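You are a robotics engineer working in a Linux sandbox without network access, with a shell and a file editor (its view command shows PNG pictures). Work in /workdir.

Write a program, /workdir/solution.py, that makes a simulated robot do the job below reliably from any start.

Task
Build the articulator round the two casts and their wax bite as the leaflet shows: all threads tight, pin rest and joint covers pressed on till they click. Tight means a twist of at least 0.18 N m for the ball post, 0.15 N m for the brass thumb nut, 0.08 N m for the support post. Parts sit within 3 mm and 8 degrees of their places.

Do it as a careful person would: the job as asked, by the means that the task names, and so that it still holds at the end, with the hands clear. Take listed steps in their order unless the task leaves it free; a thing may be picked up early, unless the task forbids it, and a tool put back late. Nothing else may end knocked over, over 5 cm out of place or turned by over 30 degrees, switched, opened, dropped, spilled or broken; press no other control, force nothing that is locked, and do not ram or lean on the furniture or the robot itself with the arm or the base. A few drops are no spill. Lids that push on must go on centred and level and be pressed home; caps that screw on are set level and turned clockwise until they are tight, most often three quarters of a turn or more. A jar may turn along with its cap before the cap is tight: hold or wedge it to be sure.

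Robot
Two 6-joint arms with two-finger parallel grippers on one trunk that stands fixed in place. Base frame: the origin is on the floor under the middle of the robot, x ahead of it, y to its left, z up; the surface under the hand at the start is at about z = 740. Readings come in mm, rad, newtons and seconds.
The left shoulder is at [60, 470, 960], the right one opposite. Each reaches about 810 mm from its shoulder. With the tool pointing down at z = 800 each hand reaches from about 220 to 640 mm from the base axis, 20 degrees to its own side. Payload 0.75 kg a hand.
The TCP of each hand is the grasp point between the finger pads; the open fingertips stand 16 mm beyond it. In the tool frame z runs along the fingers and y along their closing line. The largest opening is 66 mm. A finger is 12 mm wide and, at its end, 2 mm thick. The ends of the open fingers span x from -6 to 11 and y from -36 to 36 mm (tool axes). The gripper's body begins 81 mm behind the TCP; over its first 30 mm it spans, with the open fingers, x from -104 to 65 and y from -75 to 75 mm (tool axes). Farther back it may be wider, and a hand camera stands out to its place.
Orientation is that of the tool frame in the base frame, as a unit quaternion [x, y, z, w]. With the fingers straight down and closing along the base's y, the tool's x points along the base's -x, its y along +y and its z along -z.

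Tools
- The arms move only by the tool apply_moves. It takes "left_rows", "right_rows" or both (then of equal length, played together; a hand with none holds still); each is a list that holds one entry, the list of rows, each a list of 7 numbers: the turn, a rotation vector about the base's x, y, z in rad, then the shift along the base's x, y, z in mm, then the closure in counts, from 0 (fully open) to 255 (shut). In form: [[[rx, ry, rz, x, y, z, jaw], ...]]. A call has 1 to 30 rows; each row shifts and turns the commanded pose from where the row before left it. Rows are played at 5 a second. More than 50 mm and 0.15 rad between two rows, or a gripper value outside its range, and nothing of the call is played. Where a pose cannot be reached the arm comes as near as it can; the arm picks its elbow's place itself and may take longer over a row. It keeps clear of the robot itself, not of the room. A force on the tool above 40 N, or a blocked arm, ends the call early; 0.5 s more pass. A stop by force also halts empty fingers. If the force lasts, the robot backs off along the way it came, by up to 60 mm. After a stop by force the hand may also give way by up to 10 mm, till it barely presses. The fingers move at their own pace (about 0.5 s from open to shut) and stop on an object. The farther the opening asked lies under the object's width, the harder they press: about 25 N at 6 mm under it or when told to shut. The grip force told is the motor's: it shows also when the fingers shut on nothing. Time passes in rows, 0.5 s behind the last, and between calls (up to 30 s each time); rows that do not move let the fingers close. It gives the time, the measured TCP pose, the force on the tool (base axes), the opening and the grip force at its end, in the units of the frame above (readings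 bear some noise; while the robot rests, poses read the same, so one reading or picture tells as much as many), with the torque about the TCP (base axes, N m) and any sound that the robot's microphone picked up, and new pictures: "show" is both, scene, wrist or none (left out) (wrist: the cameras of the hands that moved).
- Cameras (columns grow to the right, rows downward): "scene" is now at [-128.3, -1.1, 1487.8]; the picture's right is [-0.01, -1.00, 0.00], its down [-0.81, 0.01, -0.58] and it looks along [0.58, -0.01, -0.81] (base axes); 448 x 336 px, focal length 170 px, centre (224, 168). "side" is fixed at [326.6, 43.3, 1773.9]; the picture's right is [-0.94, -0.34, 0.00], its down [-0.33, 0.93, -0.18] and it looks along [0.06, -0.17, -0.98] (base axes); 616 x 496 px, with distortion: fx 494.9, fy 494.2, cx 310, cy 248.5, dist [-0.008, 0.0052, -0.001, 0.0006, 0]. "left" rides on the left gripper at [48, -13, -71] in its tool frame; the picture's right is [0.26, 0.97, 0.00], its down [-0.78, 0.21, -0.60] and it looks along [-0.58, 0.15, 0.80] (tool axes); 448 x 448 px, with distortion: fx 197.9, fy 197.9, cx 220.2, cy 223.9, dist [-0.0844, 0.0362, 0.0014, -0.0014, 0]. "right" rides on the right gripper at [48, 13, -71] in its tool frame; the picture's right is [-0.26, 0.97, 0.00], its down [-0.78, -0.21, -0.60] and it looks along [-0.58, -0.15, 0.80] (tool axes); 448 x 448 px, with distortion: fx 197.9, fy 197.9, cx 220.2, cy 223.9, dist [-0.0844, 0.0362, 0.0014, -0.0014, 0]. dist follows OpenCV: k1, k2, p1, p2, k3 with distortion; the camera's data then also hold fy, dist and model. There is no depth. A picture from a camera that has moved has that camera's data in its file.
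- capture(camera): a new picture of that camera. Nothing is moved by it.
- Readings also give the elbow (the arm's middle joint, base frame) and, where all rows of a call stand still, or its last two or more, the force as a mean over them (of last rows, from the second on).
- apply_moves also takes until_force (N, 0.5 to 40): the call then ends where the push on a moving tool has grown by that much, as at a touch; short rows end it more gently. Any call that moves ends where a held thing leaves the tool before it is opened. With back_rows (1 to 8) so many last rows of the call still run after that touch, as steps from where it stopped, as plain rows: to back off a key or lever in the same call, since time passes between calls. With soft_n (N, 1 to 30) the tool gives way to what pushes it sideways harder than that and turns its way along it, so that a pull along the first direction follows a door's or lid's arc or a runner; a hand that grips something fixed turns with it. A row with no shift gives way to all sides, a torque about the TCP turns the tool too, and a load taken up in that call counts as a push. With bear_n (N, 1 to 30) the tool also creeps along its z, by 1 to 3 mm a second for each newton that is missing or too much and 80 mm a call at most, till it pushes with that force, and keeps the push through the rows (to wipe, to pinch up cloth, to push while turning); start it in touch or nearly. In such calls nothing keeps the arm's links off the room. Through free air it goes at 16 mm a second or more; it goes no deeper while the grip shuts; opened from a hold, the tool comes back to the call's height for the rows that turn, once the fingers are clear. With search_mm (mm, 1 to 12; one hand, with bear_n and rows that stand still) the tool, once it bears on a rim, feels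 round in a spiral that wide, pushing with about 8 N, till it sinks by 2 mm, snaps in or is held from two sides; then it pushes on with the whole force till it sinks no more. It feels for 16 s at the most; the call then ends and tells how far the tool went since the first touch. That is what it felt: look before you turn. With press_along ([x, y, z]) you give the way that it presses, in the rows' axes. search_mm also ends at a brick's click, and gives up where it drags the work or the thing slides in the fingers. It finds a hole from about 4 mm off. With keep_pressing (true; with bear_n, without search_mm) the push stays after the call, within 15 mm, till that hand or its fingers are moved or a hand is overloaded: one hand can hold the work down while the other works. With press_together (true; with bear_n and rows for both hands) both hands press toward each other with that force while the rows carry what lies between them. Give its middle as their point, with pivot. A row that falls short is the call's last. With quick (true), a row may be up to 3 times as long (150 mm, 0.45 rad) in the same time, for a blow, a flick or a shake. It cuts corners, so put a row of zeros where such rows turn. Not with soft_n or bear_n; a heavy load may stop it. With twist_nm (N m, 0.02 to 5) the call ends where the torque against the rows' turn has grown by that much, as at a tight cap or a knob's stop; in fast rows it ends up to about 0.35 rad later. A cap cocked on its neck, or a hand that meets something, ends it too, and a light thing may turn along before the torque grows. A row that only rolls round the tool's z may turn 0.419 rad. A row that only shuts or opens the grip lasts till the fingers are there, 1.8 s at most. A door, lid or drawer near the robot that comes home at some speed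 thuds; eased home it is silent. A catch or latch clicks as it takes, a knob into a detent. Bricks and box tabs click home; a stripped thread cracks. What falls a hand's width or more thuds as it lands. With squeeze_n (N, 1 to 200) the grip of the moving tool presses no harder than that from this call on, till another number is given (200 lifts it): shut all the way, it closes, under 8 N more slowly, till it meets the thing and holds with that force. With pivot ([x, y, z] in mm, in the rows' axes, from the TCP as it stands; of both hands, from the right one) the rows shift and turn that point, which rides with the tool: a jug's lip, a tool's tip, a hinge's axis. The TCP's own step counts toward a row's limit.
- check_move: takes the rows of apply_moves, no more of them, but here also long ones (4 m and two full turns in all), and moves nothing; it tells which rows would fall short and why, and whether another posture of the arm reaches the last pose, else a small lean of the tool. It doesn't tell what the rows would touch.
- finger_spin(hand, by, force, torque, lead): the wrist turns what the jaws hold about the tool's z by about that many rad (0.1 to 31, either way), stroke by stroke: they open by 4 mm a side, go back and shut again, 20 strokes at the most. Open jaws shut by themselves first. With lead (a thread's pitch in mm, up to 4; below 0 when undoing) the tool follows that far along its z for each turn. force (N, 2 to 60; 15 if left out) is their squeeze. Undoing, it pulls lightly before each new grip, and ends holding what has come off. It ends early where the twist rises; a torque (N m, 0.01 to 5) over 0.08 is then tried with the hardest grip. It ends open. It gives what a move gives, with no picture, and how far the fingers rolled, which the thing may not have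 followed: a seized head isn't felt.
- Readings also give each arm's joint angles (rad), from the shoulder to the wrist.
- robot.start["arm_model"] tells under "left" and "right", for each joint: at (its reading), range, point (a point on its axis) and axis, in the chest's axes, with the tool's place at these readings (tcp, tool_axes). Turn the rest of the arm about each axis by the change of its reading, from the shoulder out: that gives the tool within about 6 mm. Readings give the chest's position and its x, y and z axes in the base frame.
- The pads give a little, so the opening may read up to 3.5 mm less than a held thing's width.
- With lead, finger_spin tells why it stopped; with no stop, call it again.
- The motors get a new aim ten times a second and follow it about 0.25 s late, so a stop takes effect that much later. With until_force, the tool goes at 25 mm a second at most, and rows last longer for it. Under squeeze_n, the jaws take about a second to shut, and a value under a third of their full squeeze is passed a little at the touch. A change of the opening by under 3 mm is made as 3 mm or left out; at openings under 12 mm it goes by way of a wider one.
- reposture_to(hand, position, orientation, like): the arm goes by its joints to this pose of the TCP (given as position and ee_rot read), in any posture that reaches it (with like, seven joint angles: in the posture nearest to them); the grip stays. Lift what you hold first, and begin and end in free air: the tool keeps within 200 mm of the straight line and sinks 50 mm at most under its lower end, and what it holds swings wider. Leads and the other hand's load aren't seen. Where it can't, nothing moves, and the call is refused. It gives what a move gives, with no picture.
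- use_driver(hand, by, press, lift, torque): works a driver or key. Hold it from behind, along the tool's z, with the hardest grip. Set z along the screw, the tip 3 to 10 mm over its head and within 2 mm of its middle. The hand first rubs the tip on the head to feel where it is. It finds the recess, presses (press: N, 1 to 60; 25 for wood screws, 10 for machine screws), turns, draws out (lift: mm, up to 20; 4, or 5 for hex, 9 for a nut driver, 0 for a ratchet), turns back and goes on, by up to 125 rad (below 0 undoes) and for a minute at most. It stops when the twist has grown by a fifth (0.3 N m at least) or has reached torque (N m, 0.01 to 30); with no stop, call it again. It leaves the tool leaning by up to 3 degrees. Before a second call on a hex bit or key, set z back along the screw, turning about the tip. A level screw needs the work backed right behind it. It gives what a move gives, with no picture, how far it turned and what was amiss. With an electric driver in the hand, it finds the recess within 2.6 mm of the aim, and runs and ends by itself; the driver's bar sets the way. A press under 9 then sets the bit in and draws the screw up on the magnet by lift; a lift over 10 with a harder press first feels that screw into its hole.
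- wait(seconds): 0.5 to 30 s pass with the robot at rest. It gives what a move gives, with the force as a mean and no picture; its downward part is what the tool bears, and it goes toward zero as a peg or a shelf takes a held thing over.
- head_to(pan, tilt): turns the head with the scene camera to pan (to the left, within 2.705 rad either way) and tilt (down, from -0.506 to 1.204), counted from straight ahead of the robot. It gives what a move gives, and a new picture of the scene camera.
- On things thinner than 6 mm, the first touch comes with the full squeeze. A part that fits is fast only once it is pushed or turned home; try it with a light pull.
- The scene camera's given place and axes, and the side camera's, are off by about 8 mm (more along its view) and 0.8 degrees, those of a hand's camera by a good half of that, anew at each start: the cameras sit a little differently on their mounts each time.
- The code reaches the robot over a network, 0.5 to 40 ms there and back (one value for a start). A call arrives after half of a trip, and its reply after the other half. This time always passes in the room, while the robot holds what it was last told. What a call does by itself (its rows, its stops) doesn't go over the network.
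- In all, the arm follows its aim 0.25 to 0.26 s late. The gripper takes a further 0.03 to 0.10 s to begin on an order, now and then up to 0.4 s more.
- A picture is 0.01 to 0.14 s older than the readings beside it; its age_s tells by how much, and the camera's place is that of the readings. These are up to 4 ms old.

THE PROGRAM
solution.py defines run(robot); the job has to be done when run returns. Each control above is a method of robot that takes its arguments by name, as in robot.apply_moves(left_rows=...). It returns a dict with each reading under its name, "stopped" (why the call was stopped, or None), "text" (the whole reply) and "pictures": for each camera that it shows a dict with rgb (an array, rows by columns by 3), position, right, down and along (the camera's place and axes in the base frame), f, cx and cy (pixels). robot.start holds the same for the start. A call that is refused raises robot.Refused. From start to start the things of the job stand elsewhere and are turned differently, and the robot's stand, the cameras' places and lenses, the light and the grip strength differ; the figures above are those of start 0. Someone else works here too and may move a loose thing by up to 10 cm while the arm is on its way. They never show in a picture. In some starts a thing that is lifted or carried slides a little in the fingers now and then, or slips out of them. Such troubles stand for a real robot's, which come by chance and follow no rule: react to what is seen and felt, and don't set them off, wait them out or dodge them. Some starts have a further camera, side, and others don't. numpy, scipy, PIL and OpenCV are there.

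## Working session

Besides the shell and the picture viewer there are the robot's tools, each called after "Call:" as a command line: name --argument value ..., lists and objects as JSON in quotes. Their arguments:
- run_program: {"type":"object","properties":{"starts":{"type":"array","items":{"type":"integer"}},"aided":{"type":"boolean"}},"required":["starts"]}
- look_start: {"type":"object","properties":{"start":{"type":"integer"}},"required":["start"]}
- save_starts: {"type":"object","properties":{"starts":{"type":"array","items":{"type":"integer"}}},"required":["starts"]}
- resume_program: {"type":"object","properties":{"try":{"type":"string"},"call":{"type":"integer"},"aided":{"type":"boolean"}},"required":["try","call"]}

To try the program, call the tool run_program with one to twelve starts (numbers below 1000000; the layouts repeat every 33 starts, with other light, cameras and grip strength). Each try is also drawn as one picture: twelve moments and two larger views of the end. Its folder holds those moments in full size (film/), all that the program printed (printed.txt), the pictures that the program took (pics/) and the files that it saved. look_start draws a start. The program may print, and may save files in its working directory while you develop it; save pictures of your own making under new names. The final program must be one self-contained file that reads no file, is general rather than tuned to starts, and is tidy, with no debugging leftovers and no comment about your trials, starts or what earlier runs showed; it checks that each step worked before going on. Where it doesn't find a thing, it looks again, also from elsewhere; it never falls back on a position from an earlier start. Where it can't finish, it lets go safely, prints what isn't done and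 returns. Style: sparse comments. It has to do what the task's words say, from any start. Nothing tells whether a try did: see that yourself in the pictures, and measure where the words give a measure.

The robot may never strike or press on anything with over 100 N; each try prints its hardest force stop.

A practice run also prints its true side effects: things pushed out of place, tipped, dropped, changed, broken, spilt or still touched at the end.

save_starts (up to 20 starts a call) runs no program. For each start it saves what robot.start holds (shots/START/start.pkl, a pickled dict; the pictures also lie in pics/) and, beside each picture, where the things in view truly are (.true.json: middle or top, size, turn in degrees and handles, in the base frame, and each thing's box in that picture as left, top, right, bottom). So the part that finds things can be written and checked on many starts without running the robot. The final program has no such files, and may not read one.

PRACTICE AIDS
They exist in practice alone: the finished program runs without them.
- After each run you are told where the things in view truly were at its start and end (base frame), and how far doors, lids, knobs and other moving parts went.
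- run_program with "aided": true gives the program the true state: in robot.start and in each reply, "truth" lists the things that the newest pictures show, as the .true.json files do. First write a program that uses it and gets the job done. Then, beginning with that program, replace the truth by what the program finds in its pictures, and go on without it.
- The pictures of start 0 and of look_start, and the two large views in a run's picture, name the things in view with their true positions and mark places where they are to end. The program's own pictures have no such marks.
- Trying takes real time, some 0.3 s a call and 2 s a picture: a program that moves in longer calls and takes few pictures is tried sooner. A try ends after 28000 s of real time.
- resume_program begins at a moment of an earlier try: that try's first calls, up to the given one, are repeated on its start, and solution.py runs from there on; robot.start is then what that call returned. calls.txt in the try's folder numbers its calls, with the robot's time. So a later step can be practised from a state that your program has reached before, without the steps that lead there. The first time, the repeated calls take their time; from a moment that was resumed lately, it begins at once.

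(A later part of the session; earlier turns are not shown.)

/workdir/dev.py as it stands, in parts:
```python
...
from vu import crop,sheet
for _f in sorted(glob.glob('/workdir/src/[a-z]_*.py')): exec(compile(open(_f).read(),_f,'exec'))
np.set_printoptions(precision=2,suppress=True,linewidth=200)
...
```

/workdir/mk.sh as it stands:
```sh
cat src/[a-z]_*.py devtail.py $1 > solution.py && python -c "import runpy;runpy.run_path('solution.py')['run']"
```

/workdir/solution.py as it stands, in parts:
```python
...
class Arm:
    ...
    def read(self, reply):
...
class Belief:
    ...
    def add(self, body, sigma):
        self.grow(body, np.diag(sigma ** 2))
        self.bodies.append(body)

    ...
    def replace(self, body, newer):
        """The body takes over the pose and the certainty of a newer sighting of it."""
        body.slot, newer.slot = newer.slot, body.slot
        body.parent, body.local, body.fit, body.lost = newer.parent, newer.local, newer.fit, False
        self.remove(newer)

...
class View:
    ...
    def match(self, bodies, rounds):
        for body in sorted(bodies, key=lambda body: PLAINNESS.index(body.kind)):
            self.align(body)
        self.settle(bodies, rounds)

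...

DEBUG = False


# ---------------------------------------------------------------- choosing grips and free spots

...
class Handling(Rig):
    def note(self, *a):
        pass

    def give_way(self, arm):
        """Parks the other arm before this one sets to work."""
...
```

```bash
cd /workdir; sed -n 1,330p src/k_job.py
```

```text
# ---------------------------------------------------------------- the job

# In the leaflet's order: the part, what guides it, its place on the base and its way down once it has entered.
Step = namedtuple('Step', 'kind on seat entry')
STEPS = [Step(kind, on, shift(x, y, z), entry) for kind, on, x, y, z, entry in [
    ('rest', 'base', 0, NOSE_Y, 14.6, 8.5),
    ('pillar', 'base', -ROD_X, ROD_Y, 14.6, 93.5), ('pillar', 'base', ROD_X, ROD_Y, 14.6, 93.5),
    ('bar', 'base', 0, ROD_Y, 84.6, 23.5),
    ('ball', 'base', -ROD_X, ROD_Y, 97, 11), ('ball', 'base', ROD_X, ROD_Y, 97, 11),
    ('green', 'base', 0, 0, 15, 5), ('plaster', 'green', 0, 0, 25, 5), ('lower', 'plaster', 0, 0, 42, 5),
    ('wax', 'lower', 0, -1.2, 61.5, 5), ('upper', 'lower', 0, 0, 69, 5), ('plaster', 'upper', 0, 0, 93, 5),
    ('red', 'plaster', 0, 0, 110, 5), ('arm', 'base', 0, 0, 120, 22),
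    ('nut', 'red', 0, 0, 130, 12), ('support', 'arm', 0, ROD_Y, 130, 9), ('pin', 'arm', 0, NOSE_Y, 31, 109),
    ('cover', 'arm', -ROD_X, ROD_Y, 130, 6), ('cover', 'arm', ROD_X, ROD_Y, 130, 6)]]
TWISTS = {'ball': 0.18, 'nut': 0.15, 'support': 0.08}
STROKE_STOPS = {'ball': 0.076, 'nut': 0.12, 'support': 0.12}
PITCH, ROLL_STIFFNESS, ROLL_FRICTION = 1.25, 12.5, 0.045
STACK_BEARING, STACK_CREEP = 15, 3 * DEG  # Pressed with this force, the stack of casts turns little with the nut.
PROUD = {'rest': 2.5, 'cover': 2.5, 'ball': 4, 'nut': 7.2, 'support': 4}
STACK = ('green', 'plaster', 'lower', 'wax', 'upper', 'red')
FRAME = ('rest', 'pillar', 'bar', 'ball')
LEVERS = {'bar': 55, 'arm': 70, 'wax': 25, 'upper': 25, 'green': 12, 'plaster': 12, 'lower': 12, 'red': 12}
BASE_HULL = Solid('blue', mirrored([(24, -85), (72, 49), (72, 81)]), -999, 999)
THREAD_REACH, NOSE_REACH = 565, 680


def seat_of(body):
    return next(step.seat for step in STEPS if step.kind == body.kind)


def reaches(T):
    """For a base at pose T: from the right shoulder to the farthest thread, and from the left one to the nose."""
    threads = carry(T, [(-ROD_X, ROD_Y, 0), (ROD_X, ROD_Y, 0), (0, 0, 0)]) - SHOULDER['right']
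    return np.hypot(*threads.T[:2]).max(), np.hypot(*(carry(T, (0, NOSE_Y, 0)) - SHOULDER['left'])[:2])


def trailer_way(start, first, length, last, axle=shift(y=57)):
    """Poses of a part that is swung by its nose, drawn straight and swung again, none of which twists the grip."""
    way = [start]
    for swing, draw in ((first, 0), (0, length), (last, 0)):
        count = int(np.ceil(abs(swing) / 0.2 + draw / 40))
        for _ in range(count):
            way.append(way[-1] @ axle @ turn(Z, swing / count) @ shift(y=-draw / count) @ inv(axle))
    return way


class Job(Handling):
    def __init__(self, robot):
        super().__init__(robot)
        self.seated, self.doubts = {}, []

    def part(self, kind):
        return next(body for body in self.belief.bodies if body.kind == kind)

    @property
    def base(self):
        return self.part('base')

    def last_seated(self, kind):
        return [body for body in self.seated if body.kind == kind][-1]

    def loose(self, kind=None):
        return [body for body in self.belief.bodies if body not in (self.base, *self.seated) and kind in (None, body.kind)]

    @staticmethod
    def base_gap(way, points):
        """How near each point comes to the base on its way, with more room asked round its rods at the end."""
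        gaps = [(carry(inv(T), points) @ BASE_HULL.normals.T - BASE_HULL.offsets).max(1) for T in way[1:]]
        rods = carry(way[-1], [(-ROD_X, ROD_Y, 0), (ROD_X, ROD_Y, 0)])
        return np.min(gaps + [np.linalg.norm((points - rod)[:, :2], axis=1) - 40 for rod in rods], 0)

    def on_bench(self, points):
        return cv2.dilate(np.uint8(self.belief.bench), np.ones((5, 5)))[cells(points)].all()

    def in_the_way(self, way, margin=14):
        return [body for body in self.loose() if self.base_gap(way, carry(body.pose, body.shape.cloud[::9])).min() < margin]

    def walled_in(self, frame, T):
        """The parts that would be hard to grip once the frame stands at pose T."""
        def cost(body, also):
            picks = Planner(self.belief, body, also=also, skip=self.belief.bodies).picks(self.arms['right'], body.pose, body.kind in SCREWED)
            return min((pick[0] for pick in picks), default=99)

        near = [body for body in self.loose() if np.linalg.norm((body.pose - T)[:2, 3]) < 240 and body.kind != 'arm']
        return [body for body in near if cost(body, frame) > cost(body, []) + 3.5]

    def base_way(self):
        """The way for the base to a place in reach of both arms, that disturbs the fewest parts."""
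        found = []
        for first, length, last in product(range(-20, 21, 10), range(0, 241, 20), range(-40, 11, 10)):
            way = trailer_way(self.base.pose, first * DEG, length, last * DEG)
            threads, nose = reaches(way[-1])
            if threads < THREAD_REACH - 12 and nose < NOSE_REACH - 20 and self.on_bench(carry(way[-1], BASE_HULL.corners)):
                blocking = sum(1 if body.kind == 'ball' else 2 for body in self.in_the_way(way))
                found.append((blocking + max(nose - 590, 0) / 50 + length / 300 + (abs(first) + abs(last)) / 80, way))
        if not found:
            raise Trouble('no place for the base')
        return min(found, key=itemgetter(0))[1]

    def clear_way(self, way):
        """Takes away the parts that the base would push, or wall in at the end of its way."""
        def blocking():
            return self.in_the_way(way) or self.walled_in(frame, way[-1])

        grid = np.pad(BENCH_GRID.reshape(-1, 2), ((0, 0), (0, 1)))
        keep_clear = grid[self.base_gap(way, grid) < 14, :2]
        frame = [carry(way[-1] @ step.seat, SHAPES[step.kind].cloud) for step in STEPS[:6]]
        frame.append(carry(way[-1], self.base.shape.cloud))
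        for _ in range(10):
            if not blocking():
                self.look_over(way[len(way) // 2][:2, 3])
            if not (parts := blocking()):
                break
            if not self.stage(parts[0], way[-1] @ seat_of(parts[0]), keep_clear, frame):
                self.make_room(parts[0], keep_clear, frame)

    def place_base(self):
        """Draws the base by its pin rest to where the right arm can stand upright over every thread."""
        def choose():
            planner = Planner(self.belief, rest)
            return planner.plan(right, planner.picks(right, rest.pose), way[-1] @ rest.local)

        base, rest, right = self.base, self.part('rest'), self.arms['right']
        for _ in range(6):
            if 'pop' in self.heard or rest not in self.seated:
                self.seated.pop(rest, None)
                self.fit(STEPS[0])
            if (np.array(reaches(base.pose)) < (THREAD_REACH, NOSE_REACH)).all():
                return
            way = self.base_way()
            self.note('base goal', None, None, way[-1][:2, 3], yaw_of(way[-1]) / DEG, [b.kind for b in self.in_the_way(way)])
            self.clear_way(way)
            if self.pick(rest, choose, lift=0) is None:
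                break
            if self.in_the_way(way, 5) or np.linalg.norm((base.pose - way[0])[:3, 3]) > 15:
                self.release(right, base)
                self.belief.expect(rest, base, self.seated[rest], spread(0.6, 0.2, 0.2, 90))
                continue
            self.belief.hand_over(rest, base, spread())
            self.belief.hand_over(base, right, spread())
            right.held = base
            self.tow(right, [base.pose] + way[1:])
            self.locate(base)
        raise Trouble('the base is out of reach')

    def towing(self, body, seat):
        """A plan that draws the upper arm by its boss to where the right hand can take it by its middle."""
        boss, middle, right = Planner(self.belief, body, ARM_BOSS), Planner(self.belief, body), self.arms['right']
        picks = {arm: boss.picks(arm, body.pose) for arm in self.arms.values()}
        others, found = cKDTree(middle.points[:, :2]), []
        for first, length, last in product(range(-30, 61, 15), range(0, 211, 30), range(0, 61, 20)):
            way = trailer_way(body.pose, first * DEG, length, last * DEG)
            swept = np.vstack([carry(T, body.shape.cloud[::11]) for T in way[-1:] + way[1:]])
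            if others.query(swept[:, :2])[0].min() > 14 and self.on_bench(carry(way[-1], body.shape.corners)):
                if onward := middle.plan(right, middle.picks(right, way[-1]), seat):
                    found.append((onward.cost + length / 150 + (abs(first) + last) / 60, way))
        for _, way in sorted(found, key=itemgetter(0)):
            plans = filter(None, (boss.plan(arm, picks[arm], way[-1]) for arm in picks))
            if plans := [plan for plan in plans if all(boss.cost(plan.arm, T @ plan.grip, 40) < np.inf for T in way)]:
                return min(plans, key=itemgetter(0))._replace(way=way)
        return None

    def draw_near(self, body, seat):
        plan = self.pick(body, lambda: self.towing(body, seat), lift=0)
        if plan:
            self.tow(plan.arm, [body.pose] + plan.way[1:])
        return bool(plan)

    def make_room(self, body, keep_clear=NOWHERE, also=()):
        """Takes away the nearest neighbour of a part that the fingers can't get at."""
        def distance(other):
            return np.linalg.norm((other.pose - body.pose)[:2, 3])

        for other in sorted(self.loose(), key=distance)[1:4]:
            around = np.vstack([keep_clear, *(circle(r, *body.pose[:2, 3]) for r in np.arange(35, distance(other) + 45, 20))])
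            if other.kind not in HOLDERS and not other.fallen and distance(other) < 160:
                if self.stage(other, self.base.pose @ seat_of(other), around, also):
                    return
        raise Trouble(f'the {body.kind} cannot be got at')

    def stand_up(self, body):
        """Turns a part that has fallen upright again."""
        def choose():
            ends = [Handle(0, 0, body.shape.height, 1)] * int(body.shape.height < 45)
            plans = (Righting(self.belief, body, handle).next_move() for handle in [None, *ends])
            return next(filter(None, plans), None)

        for _ in range(8):
            self.examine(body)
            if body.pose[2, 2] > 0.97:
                body.fallen = False
                return
            if plan := self.pick(body, choose, lift=45):
                self.put_down(plan.arm, plan.way[-1])
            else:
                self.make_room(body)
        raise Trouble(f'the {body.kind} could not be stood up again')

    def fetch(self, step, body):
        """Takes the part for a step in hand, by way of a free spot where no grip suits both ends."""
        def choose():
            planner, upright = Planner(self.belief, body), step.kind in SCREWED
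            plans = [planner.plan(arm, planner.picks(arm, body.pose, upright), self.base.pose @ step.seat, step.entry + 20)
                     for arm in self.arms.values()]
            return min(filter(None, plans), key=itemgetter(0), default=None)

        for _ in range(5):
            if plan := self.pick(body, choose, lift=step.entry + 15 if body.parent is self.base else 45):
                return plan
            seat = self.base.pose @ step.seat
            if not (step.kind == 'arm' and self.draw_near(body, seat) or self.stage(body, seat)):
                self.make_room(body)
        raise Trouble(f'the {step.kind} is out of reach')

    def goal(self, step, spin):
        """Where the part belongs, going by where the part that guides it has come to sit."""
        if step.on == 'base':
            return self.base.pose @ step.seat @ spin
        guide = self.last_seated(step.on)
        T = guide.pose @ inv(self.seated[guide]) @ step.seat @ spin
        return pose(rot(Z * yaw_of(T)), carry(T, Z * step.entry) - Z * step.entry) if step.kind == 'pin' else T

    def offset(self, body, goal):
        """How far the part is off its goal: sideways at its worst point, and upward."""
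        miss = between(goal, body.pose)
        return np.linalg.norm(miss[:2]) + abs(miss[5]) * LEVERS.get(body.kind, 0), miss[2]

    def steer(self, arm, step, spin, height, lookers=(), **options):
        """Moves the held part to this height over its seat. Tells how far aside and how high it then is."""
        body = arm.held
        self.go(arm, self.tool_for(body, self.goal(step, spin), height), **options)
        for looker in lookers:
            self.look(looker)
        self.note('over' if options.get('look') or lookers else 'in', arm, body, *self.offset(body, self.goal(step, spin)), float(height))
        if body.lost or self.base.lost:
            raise Trouble(f'lost sight of the {body.kind} over its seat')
        return self.offset(body, self.goal(step, spin))

    def sink(self, arm, step, spin, ledge):
        """Lets the part down past a ledge till it is home or rests on something. Returns its height."""
        proud = PROUD.get(step.kind, 0)
        depths = {max(depth, proud - 4.5) for depth in (ledge - 3.5, ledge - 7, *np.arange(ledge - 13, -13, -8))}
        for depth in sorted(depths, reverse=True):
            _, height = self.steer(arm, step, spin, depth, pace=1.5 if depth > ledge - 14 else 3, last=1.5, free=False)
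            if step.kind == 'pillar' and step.entry - 18 < height < step.entry - 8:
                self.set_jaws(arm, 0, squeeze_n=LIGHT_GRIP)  # Held lightly, it lines itself up with its rod.
            sliding = step.kind in ('pillar', 'pin') and height < step.entry - 8
            if height < proud + 0.8 or height > depth + (12 if sliding else 3.6 if depth < ledge - 4 else 6):
                break
        return height

    def insert(self, arm, step, spin):
        """Lets the held part down onto its seat. Where it catches, it is lifted and aimed anew, a little aside."""
        body, ledge, proud = arm.held, step.entry, PROUD.get(step.kind, 0)
        self.travel(arm, self.tool_for(body, self.goal(step, spin), ledge + 18))
        for attempt, degrees in enumerate((0, 0, 1.5, -1.5, 0, 0, 3, -3, 0)):
            free, reach = ledge == step.entry, max(attempt - 1, 0) ** 0.5
            twist = degrees * DEG * (1 if step.kind in STACK else 0.15)
            aim = spin @ pose(rot(Z * twist), rot(Z * 2.4 * attempt) @ X * 0.45 * reach)
            for tolerance in (0.5, 0.6, 0.7, 0.85, 1.0, 1.3)[:None if free else 2]:
                if self.steer(arm, step, aim, ledge + 5, pace=5, look=True, free=free)[0] < tolerance:
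                    break
            height = self.sink(arm, step, aim, ledge)
            if height < proud + min(3, (step.entry - proud) / 2):
                return
            ledge = step.entry if height > step.entry - 4 or attempt % 3 == 2 else height
            self.belief.loosen(body, spread(0.3, 0.7, 0.3, 0.5))
            self.belief.swing(body, 1 * (step.kind == 'pillar'))
            self.shake(0.25)
            self.steer(arm, step, aim, ledge + 9 if ledge == step.entry else ledge + 4, pace=5, last=2, free=False)
            if step.kind in BOSSES:
                self.belief.loosen(body, spread(spin=1.5))
                self.look(arm).spin(body, 0.3)
        if step.kind == 'red':
            body.local, body.home = body.local @ turn(Z, np.pi / 2), body.home @ turn(Z, np.pi / 2)
        raise Trouble(f'the {step.kind} would not go on')

    def watch(self, worker, goal, height):
        """Brings the idle hand's camera beside a hole at that height over a goal, clear of the other hand's way down."""
        arm = next(arm for arm in self.arms.values() if arm is not worker)
        hand = [carry(self.tool_for(worker.held, goal, lift), HAND_CLOUD) for lift in range(0, height + 40, 15)]
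        points, mouth = np.vstack([Planner(self.belief, None).points, *hand]), carry(goal, Z * height)
        outward = unit((mouth - SHOULDER[arm.side]) * (1, 1, 0))
        arm.jaw = 0
        for distance, lean in product(range(60, 260, 10), (30, 20, 10)):
            T = pose(downward(np.arctan2(outward[1], outward[0]), lean * DEG), mouth - distance * outward)
            if (q := arm.joints_at(T)) is not None and (q > JOINT_MIN + 0.1).all() and self.room(arm, T, points) > 22:
                self.travel(arm, T, look=False)
                return [arm]
        return []

    def feed(self, arm, step, spin):
        """Lets the pin in by short steps, watched from two sides, for the upper arm tips under a light push."""
        body, guide = arm.held, self.last_seated(step.on)
        self.travel(arm, self.tool_for(body, self.goal(step, spin), step.entry + 26))
        watchers = self.watch(arm, self.goal(step, spin), step.entry)
        for _ in range(6):
            self.belief.swing(body, 2)
            self.belief.swing(body, 1, np.cross(Y, body.local[:3, 2]))
            aim = step.entry + 19
            while aim > step.entry - 24:
                self.belief.loosen(guide, spread(0.3, 0.2, 0.6, 0.3) * (aim < step.entry + 4))
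                aside, height = self.steer(arm, step, spin, aim, [*watchers, arm], pace=2, free=aim > step.entry)
                self.note('guide', None, guide)
                if tilt_of(guide.pose) > 1.7 * DEG or aim < step.entry + 2 and (aside > 4 or height > aim + 6):
                    break
                aim -= 0.4 if aside > 1.5 and 3 < aim - step.entry < 8 else 3
            else:
                self.set_jaws(arm, 0, squeeze_n=LIGHT_GRIP)
                if self.sink(arm, step, spin, height) < 4:
                    return
                self.set_jaws(arm, 0, squeeze_n=FULL_GRIP)
            self.steer(arm, step, spin, step.entry + 24, pace=3, last=2, free=False)
            self.belief.loosen(guide, spread(0.5, 1, 2, 0.5))
        raise Trouble('the pin would not go in')

    def over(self, arm, body, height):
        """The upright tool pose, turned as the hand now is, with the fingertips this high on the part's axis."""
        R = downward(yaw_of(arm.pose @ turn(Y, np.pi)))
        return pose(R, carry(body.pose, (0, 0, height)) - R @ FINGERTIPS)

    def twist(self, arm):
        """The clockwise torque on the tool, from the reading and from the wrist's lag, less the wrist's friction."""
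        told = self.reply[arm.side + '_ft_torque'][2]
        if arm.command is not None:
            told = (told + ROLL_STIFFNESS * wrap((joints_for(arm.side, arm.command) - arm.q)[5])) / 2
        return told - ROLL_FRICTION
```

```bash
cd /workdir; sed -n 331,609p src/k_job.py; echo ------; cat devtail.py; echo -----; cat ex5.py
```

```text
    def orbit(self, arm, body, angles):
        """Joint readings that turn a gripped part clockwise by these angles, down its thread."""
        centre = body.pose[:3, 3]
        start = shift(*-centre) @ arm.pose
        path = [arm.joints_at(shift(*centre - Z * PITCH * a / (2 * np.pi)) @ turn(Z, -a) @ start) for a in angles]
        if any(q is None for q in path):
            raise Trouble(f'the {body.kind} is out of reach')
        return path

    def stroke(self, arm, body, bearing):
        """Turns the part as far as the wrist goes, bearing on it. Tells whether it came to a stop."""
        path, limit = self.orbit(arm, body, np.arange(0.13, 2.7 - arm.q[5], 0.13)), STROKE_STOPS[body.kind]
        if bearing > 5:
            self.push(arm, arm.q, bearing, rows=3)
        for some in np.array_split(path, len(path) // 22 + 1):
            self.sync(arm)
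            ended = self.play(arm, arm.rows_for(some, arm.jaw, bearing) + self.still(arm, 2), twist_nm=limit)
            self.note('stroke', arm, body, arm.q[5], self.twist(arm))
            if not ended or self.twist(arm) > limit + 0.02:
                return True
        return False

    def roll(self, arm, angle, pace, look=False):
        """Turns the wrist alone."""
        self.sync(arm)
        count = int(abs(angle) / pace) + 1
        arm.command = arm.command @ turn(Z, angle)
        self.play(arm, [[*map(float, arm.command[:3, 2] * angle / count), 0, 0, 0, arm.jaw]] * count + self.still(arm, 2), look)

    def regrip(self, arm, body, angle):
        """Lets go of a screwed part and takes it anew with the wrist at this angle."""
        handle = HANDLES[body.kind]
        for _ in range(3):
            self.push(arm, arm.q, 0, rows=2)
            self.set_jaws(arm, handle.width + 22)
            self.go(arm, self.over(arm, body, handle.tips + 11), pace=6, last=3)
            self.shake(1)
            self.belief.loosen(body, spread(0, 0.7))
            self.roll(arm, angle - arm.q[5], 0.4, look=True)
            self.look(arm)
            for tolerance in (1.0, 1.3, 1.6):
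                if self.base.lost:
                    raise Trouble(f'lost sight of the base under the {body.kind}')
                self.go(arm, self.over(arm, body, handle.tips), pace=5, look=True)
                if np.linalg.norm(between(arm.pose, self.over(arm, body, handle.tips))[:3]) < tolerance:
                    break
            self.set_jaws(arm, 0)
            self.note('regrip', arm, body)
            if abs(arm.width + 1 - handle.width) < 2:
                return
        raise Trouble(f'the {body.kind} could not be gripped')

    def tighten(self, arm, needed, bearing):
        """Winds the wrist up against the part in small steps. Returns the twist that it reached."""
        if bearing:
            self.push(arm, arm.q, bearing, rows=3)
        twists = [0]
        while len(twists) < 15 and np.mean(twists[-2:]) < 1.15 * needed + 0.035:
            self.roll(arm, min(0.014 + 0.002 * len(twists), 0.03), 0.1)
            twists.append(self.twist(arm))
        self.note('tighten', arm, None, np.array(twists) * 100)
        return np.sort(twists)[-2:].mean()

    def shake(self, size):
        """Allows for the base's sliding and for the play of the keys, which adds up toward the top of the stack."""
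        play, shares = size * spread(1, 0, 0, 2.5), {}
        for body in self.belief.bodies:
            if body.parent is self.base and body.kind not in FRAME:
                shares[body] = np.diag(play * min(body.local[2, 3] / 110, 1) * (1, 1, 0, 0, 0, body.kind in STACK))
                self.belief.loosen(body, 0.35 * play)
        self.belief.loosen_together(shares)
        self.belief.loosen(self.base, size * spread(1.5, 0, 0, 1.5))

    def take_on_thread(self, arm, body):
        self.give_way(arm)
        arm.jaw = jaw_for(HANDLES[body.kind].width + 22)
        self.travel(arm, pose(downward(0.7), carry(body.pose, (0, 0, 60))))
        self.regrip(arm, body, -2.7)

    def square_up(self, arm, nut, block):
        """Slackens the gripped nut and turns the stack, which has crept round with it, back by its top block."""
        def choose():
            planner = Planner(self.belief, block)
            return planner.plan(arm, planner.picks(arm, block.pose, upright=True), block.pose)

        self.push(arm, arm.q, STACK_BEARING, rows=3)
        self.sync(arm)
        path = self.orbit(arm, nut, np.linspace(-0.1, -1.1, 11))
        self.play(arm, arm.rows_for(path, arm.jaw, STACK_BEARING) + self.still(arm, 2))
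        self.push(arm, arm.q, 0, rows=2)
        arm.held = nut
        self.shake(0.4)
        self.release(arm, self.base)
        if self.pick(block, choose, lift=0):
            crept = yaw_of(inv(self.base.pose) @ block.pose)
            self.shake(1.5)
            self.follow(arm, self.orbit(arm, block, np.linspace(0, crept - DEG, 8)), free=False)
            self.release(arm, self.base, rise=60)
        self.note('squared', arm, block)
        self.take_on_thread(arm, nut)

    def drive(self, arm, body):
        """Turns the gripped part in until it stops, and then tight. Tells whether the twist was felt."""
        needed, bearing, twists = TWISTS[body.kind], STACK_BEARING * (body.kind == 'nut'), [0]
        squarings = 2 * (body.kind == 'nut')
        for _ in range(16):
            stopped = self.stroke(arm, body, max(bearing, 4))
            if not stopped and body.local[2, 3] > seat_of(body)[2, 3] + 0.8:
                body.local = shift(z=-0.7) @ body.local
            self.regrip(arm, body, 0 if stopped else -2.7)
            if stopped and squarings and abs(yaw_of(self.last_seated('plaster').local)) > STACK_CREEP:
                squarings -= 1
                self.square_up(arm, body, self.last_seated('plaster'))
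            elif stopped:
                twists.append(self.tighten(arm, needed, bearing))
            if twists[-1] > needed + 0.035 or np.sum(np.array(twists) > 0.7 * needed) > 2:
                break
        self.push(arm, arm.q, 0, rows=2)
        return twists[-1] > needed

    def press(self, arm, forces):
        """Presses down harder and harder, till something clicks."""
        for force in forces:
            if self.clicked or arm.command is None or arm.force[2] > 33:
                break
            self.push(arm, arm.q, force)
            self.note('push', arm, None, force, arm.pose[:3, 3])
        self.push(arm, arm.q, 0, rows=3)

    def press_home(self, arm, body):
        """Presses on a cap with shut fingertips."""
        top = body.shape.height
        self.set_jaws(arm, 0)
        for height in (12, 4):
            self.go(arm, self.over(arm, body, top + height), look=True)
        self.go(arm, self.over(arm, body, top - 4), pace=1.5, last=1.5, free=False)
        self.press(arm, (6, 12, 17, 21, 24, 27))
        self.belief.loosen(body, spread(0.3, 2))
        self.shake(0.4)
        self.go(arm, shift(z=25) @ arm.pose, last=4)
        self.set_jaws(arm, 45, look=True)
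        return self.look(arm)

    def sits(self, view, body, step, spin):
        """Whether the part that was just left is on its seat. In doubt it is looked at from other sides."""
        def on_seat():
            aside, height = self.offset(body, self.goal(step, spin))
            self.note('sits', arm, body, aside, height, body.lost)
            return not body.lost and aside < 5 and height < PROUD.get(step.kind, 0) * (step.kind in CAPS) + 3.3

        arm, above = view.arm, view.arm.pose
        for swing in (0, 0.7, -0.7):
            T = pose(rot(Z * swing) @ above[:3, :3], above[:3, 3] + 15 * Z)
            if swing and Planner(self.belief, body).cost(arm, T, 0) < np.inf:
                self.give_way(arm)
                view = self.travel(arm, T)
            if body.fit is not None and body.fit < body.least_fit:
                view.recover(body)
            else:
                body.lost = False
            if on_seat():
                return True
        body.fallen = body.lost and body.kind in LYING
        if not self.seek(body, 6):
            self.belief.reset(body, self.base, step.seat @ spin, spread(0.5, 1, 0.5, 2))
            body.lost = body.fallen = False
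            self.doubts.append(f'the {body.kind} was not seen on its seat')
            return True
        return on_seat()

    def bring(self, step, body):
        """Brings the part to its seat and keeps hold of it. Returns the arm and the part's spin."""
        if step.kind != 'rest' and len(self.seated) < 5:
            self.place_base()
        plan = self.fetch(step, body)
        self.heard.clear()
        try:
            (self.feed if step.kind == 'pin' else self.insert)(plan.arm, step, plan.spin)
        except Trouble:
            if plan.arm.held is None and self.offset(body, self.goal(step, plan.spin))[0] < 5:
                self.belief.reset(body, self.base, shift(z=PROUD.get(step.kind, 0)) @ step.seat @ plan.spin, spread(1, 2, 1, 2))
            raise
        return plan.arm, plan.spin

    def set_on(self, step, body):
        """One attempt at a part that is laid or pressed on. Returns its pose on the base."""
        arm, spin = self.bring(step, body)
        if step.kind in CAPS:
            self.press(arm, (8, 13, 17))
        self.shake(0.4)
        view = self.release(arm, self.base)
        for _ in range(3):
            if not self.sits(view, body, step, spin):
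                raise Trouble(f'the {step.kind} does not sit')
            if step.kind not in CAPS or self.clicked:
                break
            view = self.press_home(arm, body)
        if step.kind in CAPS and not self.clicked:
            self.doubts.append(f'the {step.kind} did not click')
        self.note('SEATED', arm, body, *self.offset(body, self.goal(step, spin)))
        return step.seat @ spin

    def screw_on(self, step, body):
        """One attempt at a screwed part, which may stand on its thread already. Returns its pose on the base."""
        arm = self.arms['right']
        if body.parent is not self.base:
            holder, spin = self.bring(step, body)
            self.belief.hand_over(body, self.base, spread(0.3, 1, 0.5, 0))
            start = inv(self.base.pose) @ shift(z=PROUD[step.kind]) @ self.goal(step, spin)
            self.belief.expect(body, self.base, start, spread(0.3, 1, 0.3, 90))
            if holder is not arm or tilt_of(arm.pose) > 5 * DEG:
                self.release(holder, self.base)
        if arm.held is None:
            self.take_on_thread(arm, body)
        arm.held = None
        if not self.drive(arm, body):
            self.doubts.append(f'the {step.kind} may not be tight')
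        arm.held = body
        self.shake(0.4)
        self.release(arm, self.base)
        self.note('SEATED', arm, body, *self.offset(body, self.goal(step, np.eye(4))))
        return step.seat @ turn(Z, yaw_of(body.local))

    def withdraw(self, step):
        """Lifts the hands out of the work and puts down what they hold."""
        for arm in self.arms.values():
            body = arm.held
            if body is self.base or body is not None and body.pose[2, 3] < TABLE + 4:
                self.release(arm, Bench)
            elif body is not None:
                clear = (self.base.pose @ step.seat)[2, 3] + step.entry + 12 - body.pose[2, 3]
                self.go(arm, self.raised(arm, shift(z=np.clip(clear, 3, step.entry + 15)) @ arm.pose, 0), pace=5, last=2, look=True)
                self.put_down(arm, self.spare_place(arm))
            elif way_length(arm.pose, PARKED[arm.side]) > 40:
                self.sync(arm)
                self.set_jaws(arm, min(arm.width + 12, OPEN))
                self.go(arm, self.raised(arm, shift(z=40) @ arm.pose, 0), last=4)

    def fit(self, step):
        body = min(self.loose(step.kind), key=lambda body: np.linalg.norm(body.pose[:3, 3] - SHOULDER['right']))
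        for attempts_left in reversed(range(7)):
            try:
                self.locate(self.base)
                self.locate(body)
                for part in self.loose():
                    if part.fallen and part.parent is Bench:
                        self.stand_up(part)
                self.seated[body] = (self.screw_on if step.kind in SCREWED else self.set_on)(step, body)
                break
            except Trouble as trouble:
                self.note('TROUBLE', None, body, trouble)
                for _ in range(3):
                    with suppress(Trouble):
                        self.withdraw(step)
                        break
                if not attempts_left:
                    raise trouble
                self.base.lost = True  # So it is looked at afresh from above.
        self.belief.loosen(body, spread(0.2, 2, 1, 0))
        self.belief.expect(body, self.base, self.seated[body], spread(0.6, 0.2, 0.2, 3))

    def park(self):
        for arm in self.arms.values():
            with suppress(Trouble):
                if arm.held is None and way_length(arm.pose, PARKED[arm.side]) > 40:
                    self.travel(arm, PARKED[arm.side], look=False)


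def run(robot):
    job = Job(robot)
    try:
        job.survey()
        for step in STEPS:
            job.fit(step)
    except (Trouble, robot.Refused) as trouble:
        left = Counter(step.kind for step in STEPS) - Counter(body.kind for body in job.seated)
        job.doubts.append(f'{trouble}; not fitted: ' + ', '.join(left.elements()))
    job.park()
    print('Not done: ' + '; '.join(job.doubts) if job.doubts else 'The articulator is built.')
------

import pickle, os, sys, glob, time as _time, traceback
np.set_printoptions(precision=1,suppress=True,linewidth=250)
KIND={'articulator base':'base','pillar':'pillar','cross bar':'bar','green mounting plate':'green','plaster block':'plaster','lower cast':'lower','wax bite':'wax','upper cast':'upper','red mounting plate':'red','upper arm':'arm','guide pin':'pin','ball post':'ball','pin rest':'rest'}
def truth_pose(x):
    k=KIND[x['name']];s=SHAPES[k];R=rot(Z*x['yaw']*DEG);m=(s.low+s.high)/2
    return k,pose(R,np.array(x['centre'])-R@m),x['tilt'],x['foot_top_z']
class Logged:
    def __init__(s,robot):
        s._r=robot;s.start=robot.start;s.Refused=robot.Refused;s.log=[('start',{},s.slim(robot.start))];s.n=0;s.truth={};s.file=open('dev.txt','w',buffering=1)
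    @staticmethod
    def slim(o):
        o=dict(o);o['pictures']={k:{**p,'rgb':None} for k,p in o.get('pictures',{}).items()};return o
    def __getattr__(s,name):
        f=getattr(s._r,name)
        def call(**kw):
            s.n+=1
            o=f(**kw);s.log.append((name,kw,s.slim(o)));s.heard=o.get('heard')
            extra=[l for l in o['text'].split('\n') if not l.startswith(('time','left','right','chest','head','stops so far','stopped','taken'))]
            if o.get('stopped') or extra: print(f'  #{s.n} {name}',{k:v for k,v in kw.items() if 'rows' not in k},'STOP',o.get('stopped'),extra,file=s.file)
            if o.get('truth'): s.truth=[truth_pose(x) for x in o['truth'] if x['name'] in KIND];s.raw=o['truth']
            return o
        return call
def dev_note(self,tag,arm=None,body=None,*a):
    r=self.robot;txt=f'#{r.n} {self.reply["time"]:.0f}s {tag}'
    if body is not None:
        base=self.base.pose;L=inv(base)@body.pose if np.linalg.norm(between(base,body.pose)[:2])<100 and body.kind!='base' else None
        txt+=f' {body.kind} fit {body.fit if body.fit is None else round(body.fit,2)}'
        T=body.pose if L is None else L
        txt+=f' {"W" if L is None else "B"}{T[:3,3]} y{yaw_of(T)/DEG:.1f} t{tilt_of(T)/DEG:.1f}'
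        c=[x for x in r.truth if x[0]==body.kind];tb=[x for x in r.truth if x[0]=='base']
        if c and r.log[-1][2].get('truth'):
            x=min(c,key=lambda x:np.linalg.norm(between(x[1],body.pose)[:3]));T=x[1] if L is None or not tb else inv(tb[0][1])@x[1]
            txt+=f' TRUE{T[:3,3]} y{yaw_of(T)/DEG:.0f} t{x[2]}'
    if arm is not None: txt+=f' {arm.side[0]} w{arm.width:.1f} lean{tilt_of(arm.pose)/DEG:.0f} F{arm.force.round()}'
    print(txt,*[np.round(v,2) if isinstance(v,(float,np.ndarray)) else v for v in a],file=r.file)
Handling.note=dev_note
def freeze(job):
    B=job.belief;idx={id(m):i for i,m in enumerate(B.arms+B.bodies)};ref=lambda m:None if m is None else -1 if m is Bench else idx[id(m)]
    return dict(P=B.P.copy(),fixtures=[('pin' if s is HOLDERS['pin'] else 'pillar',T) for s,T in B.holders],arms=[{**{k:(v.copy() if isinstance(v,np.ndarray) else v) for k,v in vars(a).items()},'held':ref(a.held)} for a in B.arms],
        bodies=[{**{k:v for k,v in vars(b).items() if k!='shape'},'parent':ref(b.parent)} for b in B.bodies],bench=B.bench.copy(),seated=[(ref(b),T) for b,T in job.seated.items()],n=job.robot.n)
def thaw(job,d):
    B=job.belief;B.P=d['P'].copy();B.holders=[(HOLDERS[f[0]],f[1]) if isinstance(f,tuple) else (s:=HOLDERS['pin' if f[:,2].max()>775 else 'pillar'],shift(*(f[0]-s.cloud[0]))) for f in d.get('fixtures',[('pin',shift(579,186,740)),('pillar',shift(526,185,740)),('pillar',shift(474,185,740))])];B.bodies=[Body(b['kind'],b['local']) for b in d['bodies']];M=B.arms+B.bodies;ref=lambda i:None if i is None else Bench if i<0 else M[i]
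    for a,v in zip(B.arms,d['arms']): vars(a).update({k:(x.copy() if isinstance(x,np.ndarray) else x) for k,x in v.items()});a.held=ref(v['held'])
    for b,v in zip(B.bodies,d['bodies']): vars(b).update(v);b.parent=ref(v['parent'])
    B.bench=np.pad(d['bench'],((0,0),(0,BENCH_GRID.shape[1]-d['bench'].shape[1]))) if d['bench'] is not None else (BENCH_GRID[...,0]>305)&(BENCH_GRID[...,0]<655);job.seated={ref(x[0]):x[1] for x in d['seated'] if isinstance(x,tuple)}
def checkpoint(job,tag):
    pickle.dump((tag,freeze(job)),open(f'ck_{job.reply["time"]:.1f}_{job.reply["right_position"][0]:.1f}.pkl','wb'));print(f'CHECKPOINT {tag} call {job.robot.n}',file=job.robot.file)
def resumed(job):
    job.active=None
    if job.reply['time']==0: return None
    fs=sorted(glob.glob(f'/workdir/runs/*/ck_{job.reply["time"]:.1f}_*.pkl'))
    c=[pickle.load(open(f,'rb')) for f in fs]
    tag,d=min(c,key=lambda x:np.linalg.norm(x[1]['arms'][1]['reading'][:3,3]-job.reply['right_position']))
    thaw(job,d);job.robot.n=d['n'];return tag
_look=Rig.look
def dev_look(self,arm):
    try:
        st=freeze(self);st['P']=st['P'].astype(np.float32)
    except Exception: st=None
    v=_look(self,arm)
    with open('looks.pkl','ab') as f: pickle.dump((self.robot.n,arm.side,st,{k:x for k,x in vars(v.picture).items() if k not in('rgb','soft')}),f)
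    return v
Rig.look=dev_look
def run(robot):
    robot=Logged(robot)
    try: main(robot)
    except Exception: traceback.print_exc(file=robot.file);print(traceback.format_exc()[-300:])
    finally: pickle.dump(robot.log,open('log.pkl','wb'))
def report(job):
    r=job.robot;T={}
    for n,kw,o in r.log:
        for x in o.get('truth') or []:
            if x['name'] in KIND: k,P,_,_=truth_pose(x);T[k,round(P[0,3]/15),round(P[1,3]/15)]=P
    out=[]
    for b in job.belief.bodies:
        c=[P for (k,_,_),P in T.items() if k==b.kind]
        if c:
            P=min(c,key=lambda P:np.linalg.norm(between(P,b.pose)[:2]));d=between(P,b.pose);y=0 if b.kind in ROUND else wrap(d[5],PERIODS.get(b.kind,2*np.pi))/DEG
            if np.linalg.norm(d[:2])>9 or abs(y)>4 and b.kind not in BOSSES: out.append(f'{b.kind} off {d[:2].round()} {y:.0f}')
    kinds=[b.kind for b in job.belief.bodies if not b.lost]
    print('SURVEY',r.n,'missing',[k for k,c in COUNTS.items() if kinds.count(k)<c],out,file=r.file)
-----
UPTO=19
def main(robot):
    job=Job(robot);tag=resumed(job)
    try:
        if tag is None:
            try: job.survey()
            finally: report(job)
            checkpoint(job,'surveyed')
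        while len(job.seated)<UPTO:
            job.fit(STEPS[len(job.seated)]);checkpoint(job,f'step {len(job.seated)}')
    except (Trouble,robot.Refused) as t:
        traceback.print_exc(file=robot.file);job.doubts.append(f'{t} at step {len(job.seated)}')
    job.park()
    print(job.doubts,robot.n,'calls',round(_time.process_time()),'cpu')
```

```bash
cd /workdir; cat > clean.py <<'E'
import glob,re,ast,builtins
s=''.join(open(f).read() for f in sorted(glob.glob('src/[a-z]_*.py')))
s=s.replace("    def note(self, *a):\n        pass\n\n","").replace("\n\nDEBUG = False\n","")
s=''.join(l for l in s.splitlines(True) if not re.match(r'\s*(self\.note\(|if DEBUG)',l))
t=ast.parse(s);open('solution.py','w').write(s)
words=re.findall(r'[A-Za-z_]\w*',s)
from collections import Counter
c=Counter(words);names=set()
for n in ast.walk(t):
    if isinstance(n,(ast.FunctionDef,ast.ClassDef)): names.add(n.name)
    elif isinstance(n,ast.Name) and isinstance(n.ctx,ast.Store): names.add(n.id)
    elif isinstance(n,ast.Attribute) and isinstance(n.ctx,ast.Store): names.add(n.attr)
    elif isinstance(n,ast.alias): names.add(n.asname or n.name)
print('once:',[n for n in names if c[n]==1])
for f in ast.walk(t):
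    if isinstance(f,ast.FunctionDef):
        st={n.id for n in ast.walk(f) if isinstance(n,ast.Name) and isinstance(n.ctx,ast.Store)}|{a.arg for a in f.args.args}
        ld={n.id for n in ast.walk(f) if isinstance(n,ast.Name) and isinstance(n.ctx,ast.Load)}
        if (u:=st-ld-{'_','self'}): print('unused in',f.name,u)
print(len(s.splitlines()),'lines;',sum(len(l)>120 for l in s.splitlines()),'over 120;', 'triple blank' if '\n\n\n\n' in s else '')
E
python clean.py; cat ed.py; awk 'length>120 && !/self.note|DEBUG/{print FILENAME":"FNR": "$0}' src/*.py
```

```text
once: []
unused in grips {'upright'}
2454 lines; 21 over 120; 
def sub(f,a,b):
    f='/workdir/src/'+f if '/' not in f and f[1]=='_' else f
    s=open(f).read();assert a in s,(f,a[:60]);open(f,'w').write(s.replace(a,b))
def span(f,a,b,new):
    f='/workdir/src/'+f if '/' not in f and f[1]=='_' else f
    s=open(f).read();i=s.index(a);j=len(s) if b is None else s.index(b,i);open(f,'w').write(s[:i]+new+s[j:])
src/c_parts.py:97:     'support': Shape(turned('steel', [(9, 0), (9, 22), (4.9, 25), (4.9, 36)]), turned('black', [(5.7, 36), (5.7, 40.3)])),
src/g_finder.py:105:                 if (0.35 if blob.sum() > 0.5 * stats[number, 4] else 0.6) < self.size_ratio(sign, ray, blob.sum()) < 3.2:
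src/g_finder.py:123:         evidence = self.picture.sample(pixels, np.where(self.hidden, 0, blob * 2 - 1.0)) * self.picture.inside(pixels, 0)
src/g_finder.py:149:         """Overlap of the blob with the body's colour, share in view, share of bench round it, share of its own colours."""
src/g_finder.py:206:         middle, rim = np.median(self.picture.sample(self.picture.project(carry(T, rings)), self.picture.soft[..., 0]), 1)
src/h_planner.py:20: HAND_CORNERS = np.vstack([PALM.corners, carry(shift(y=33), FINGERS[1].corners), carry(shift(y=-33), FINGERS[-1].corners)])
src/i_rig.py:77:         self.belief.reset(body, Bench, pose(rot(Z * yaw_of(body.pose)), [*body.pose[:2, 3], floor]), spread(5, 0.1, 0.1, 5))
src/j_handling.py:5: SURVEY = [('right', 360, -480, 0, 0), ('right', 520, -450, 0, 0), ('right', 570, -400, 0, 25), ('right', 490, -190, 0, 20),
src/j_handling.py:7: MORE_VIEWS = [('right', x, y, yaw, 10) for yaw in (-50, 50) for x, y in ((330, -400), (500, -540), (530, -330), (420, -160))]
src/j_handling.py:119:         """Lifts the gripped part. One that has slid too far to clear its holder is set back. Tells whether it is held."""
src/j_handling.py:140:             if not body.lost and np.linalg.norm(miss[:3] * (1, 1, 0.6)) < tolerance * (1 if body.kind in SCREWED else 1.6):
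src/k_job.py:65:         return [body for body in self.belief.bodies if body not in (self.base, *self.seated) and kind in (None, body.kind)]
src/k_job.py:78:         return [body for body in self.loose() if self.base_gap(way, carry(body.pose, body.shape.cloud[::9])).min() < margin]
src/k_job.py:83:             picks = Planner(self.belief, body, also=also, skip=self.belief.bodies).picks(self.arms['right'], body.pose, body.kind in SCREWED)
src/k_job.py:95:             if threads < THREAD_REACH - 12 and nose < NOSE_REACH - 20 and self.on_bench(carry(way[-1], BASE_HULL.corners)):
src/k_job.py:177:             around = np.vstack([keep_clear, *(circle(r, *body.pose[:2, 3]) for r in np.arange(35, distance(other) + 45, 20))])
src/k_job.py:205:             plans = [planner.plan(arm, planner.picks(arm, body.pose, upright), self.base.pose @ step.seat, step.entry + 20)
src/k_job.py:281:         """Brings the idle hand's camera beside a hole at that height over a goal, clear of the other hand's way down."""
src/k_job.py:358:         self.play(arm, [[*map(float, arm.command[:3, 2] * angle / count), 0, 0, 0, arm.jaw]] * count + self.still(arm, 2), look)
src/k_job.py:511:                 self.belief.reset(body, self.base, shift(z=PROUD.get(step.kind, 0)) @ step.seat @ plan.spin, spread(1, 2, 1, 2))
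src/k_job.py:562:                 self.go(arm, self.raised(arm, shift(z=np.clip(clear, 3, step.entry + 15)) @ arm.pose, 0), pace=5, last=2, look=True)
```

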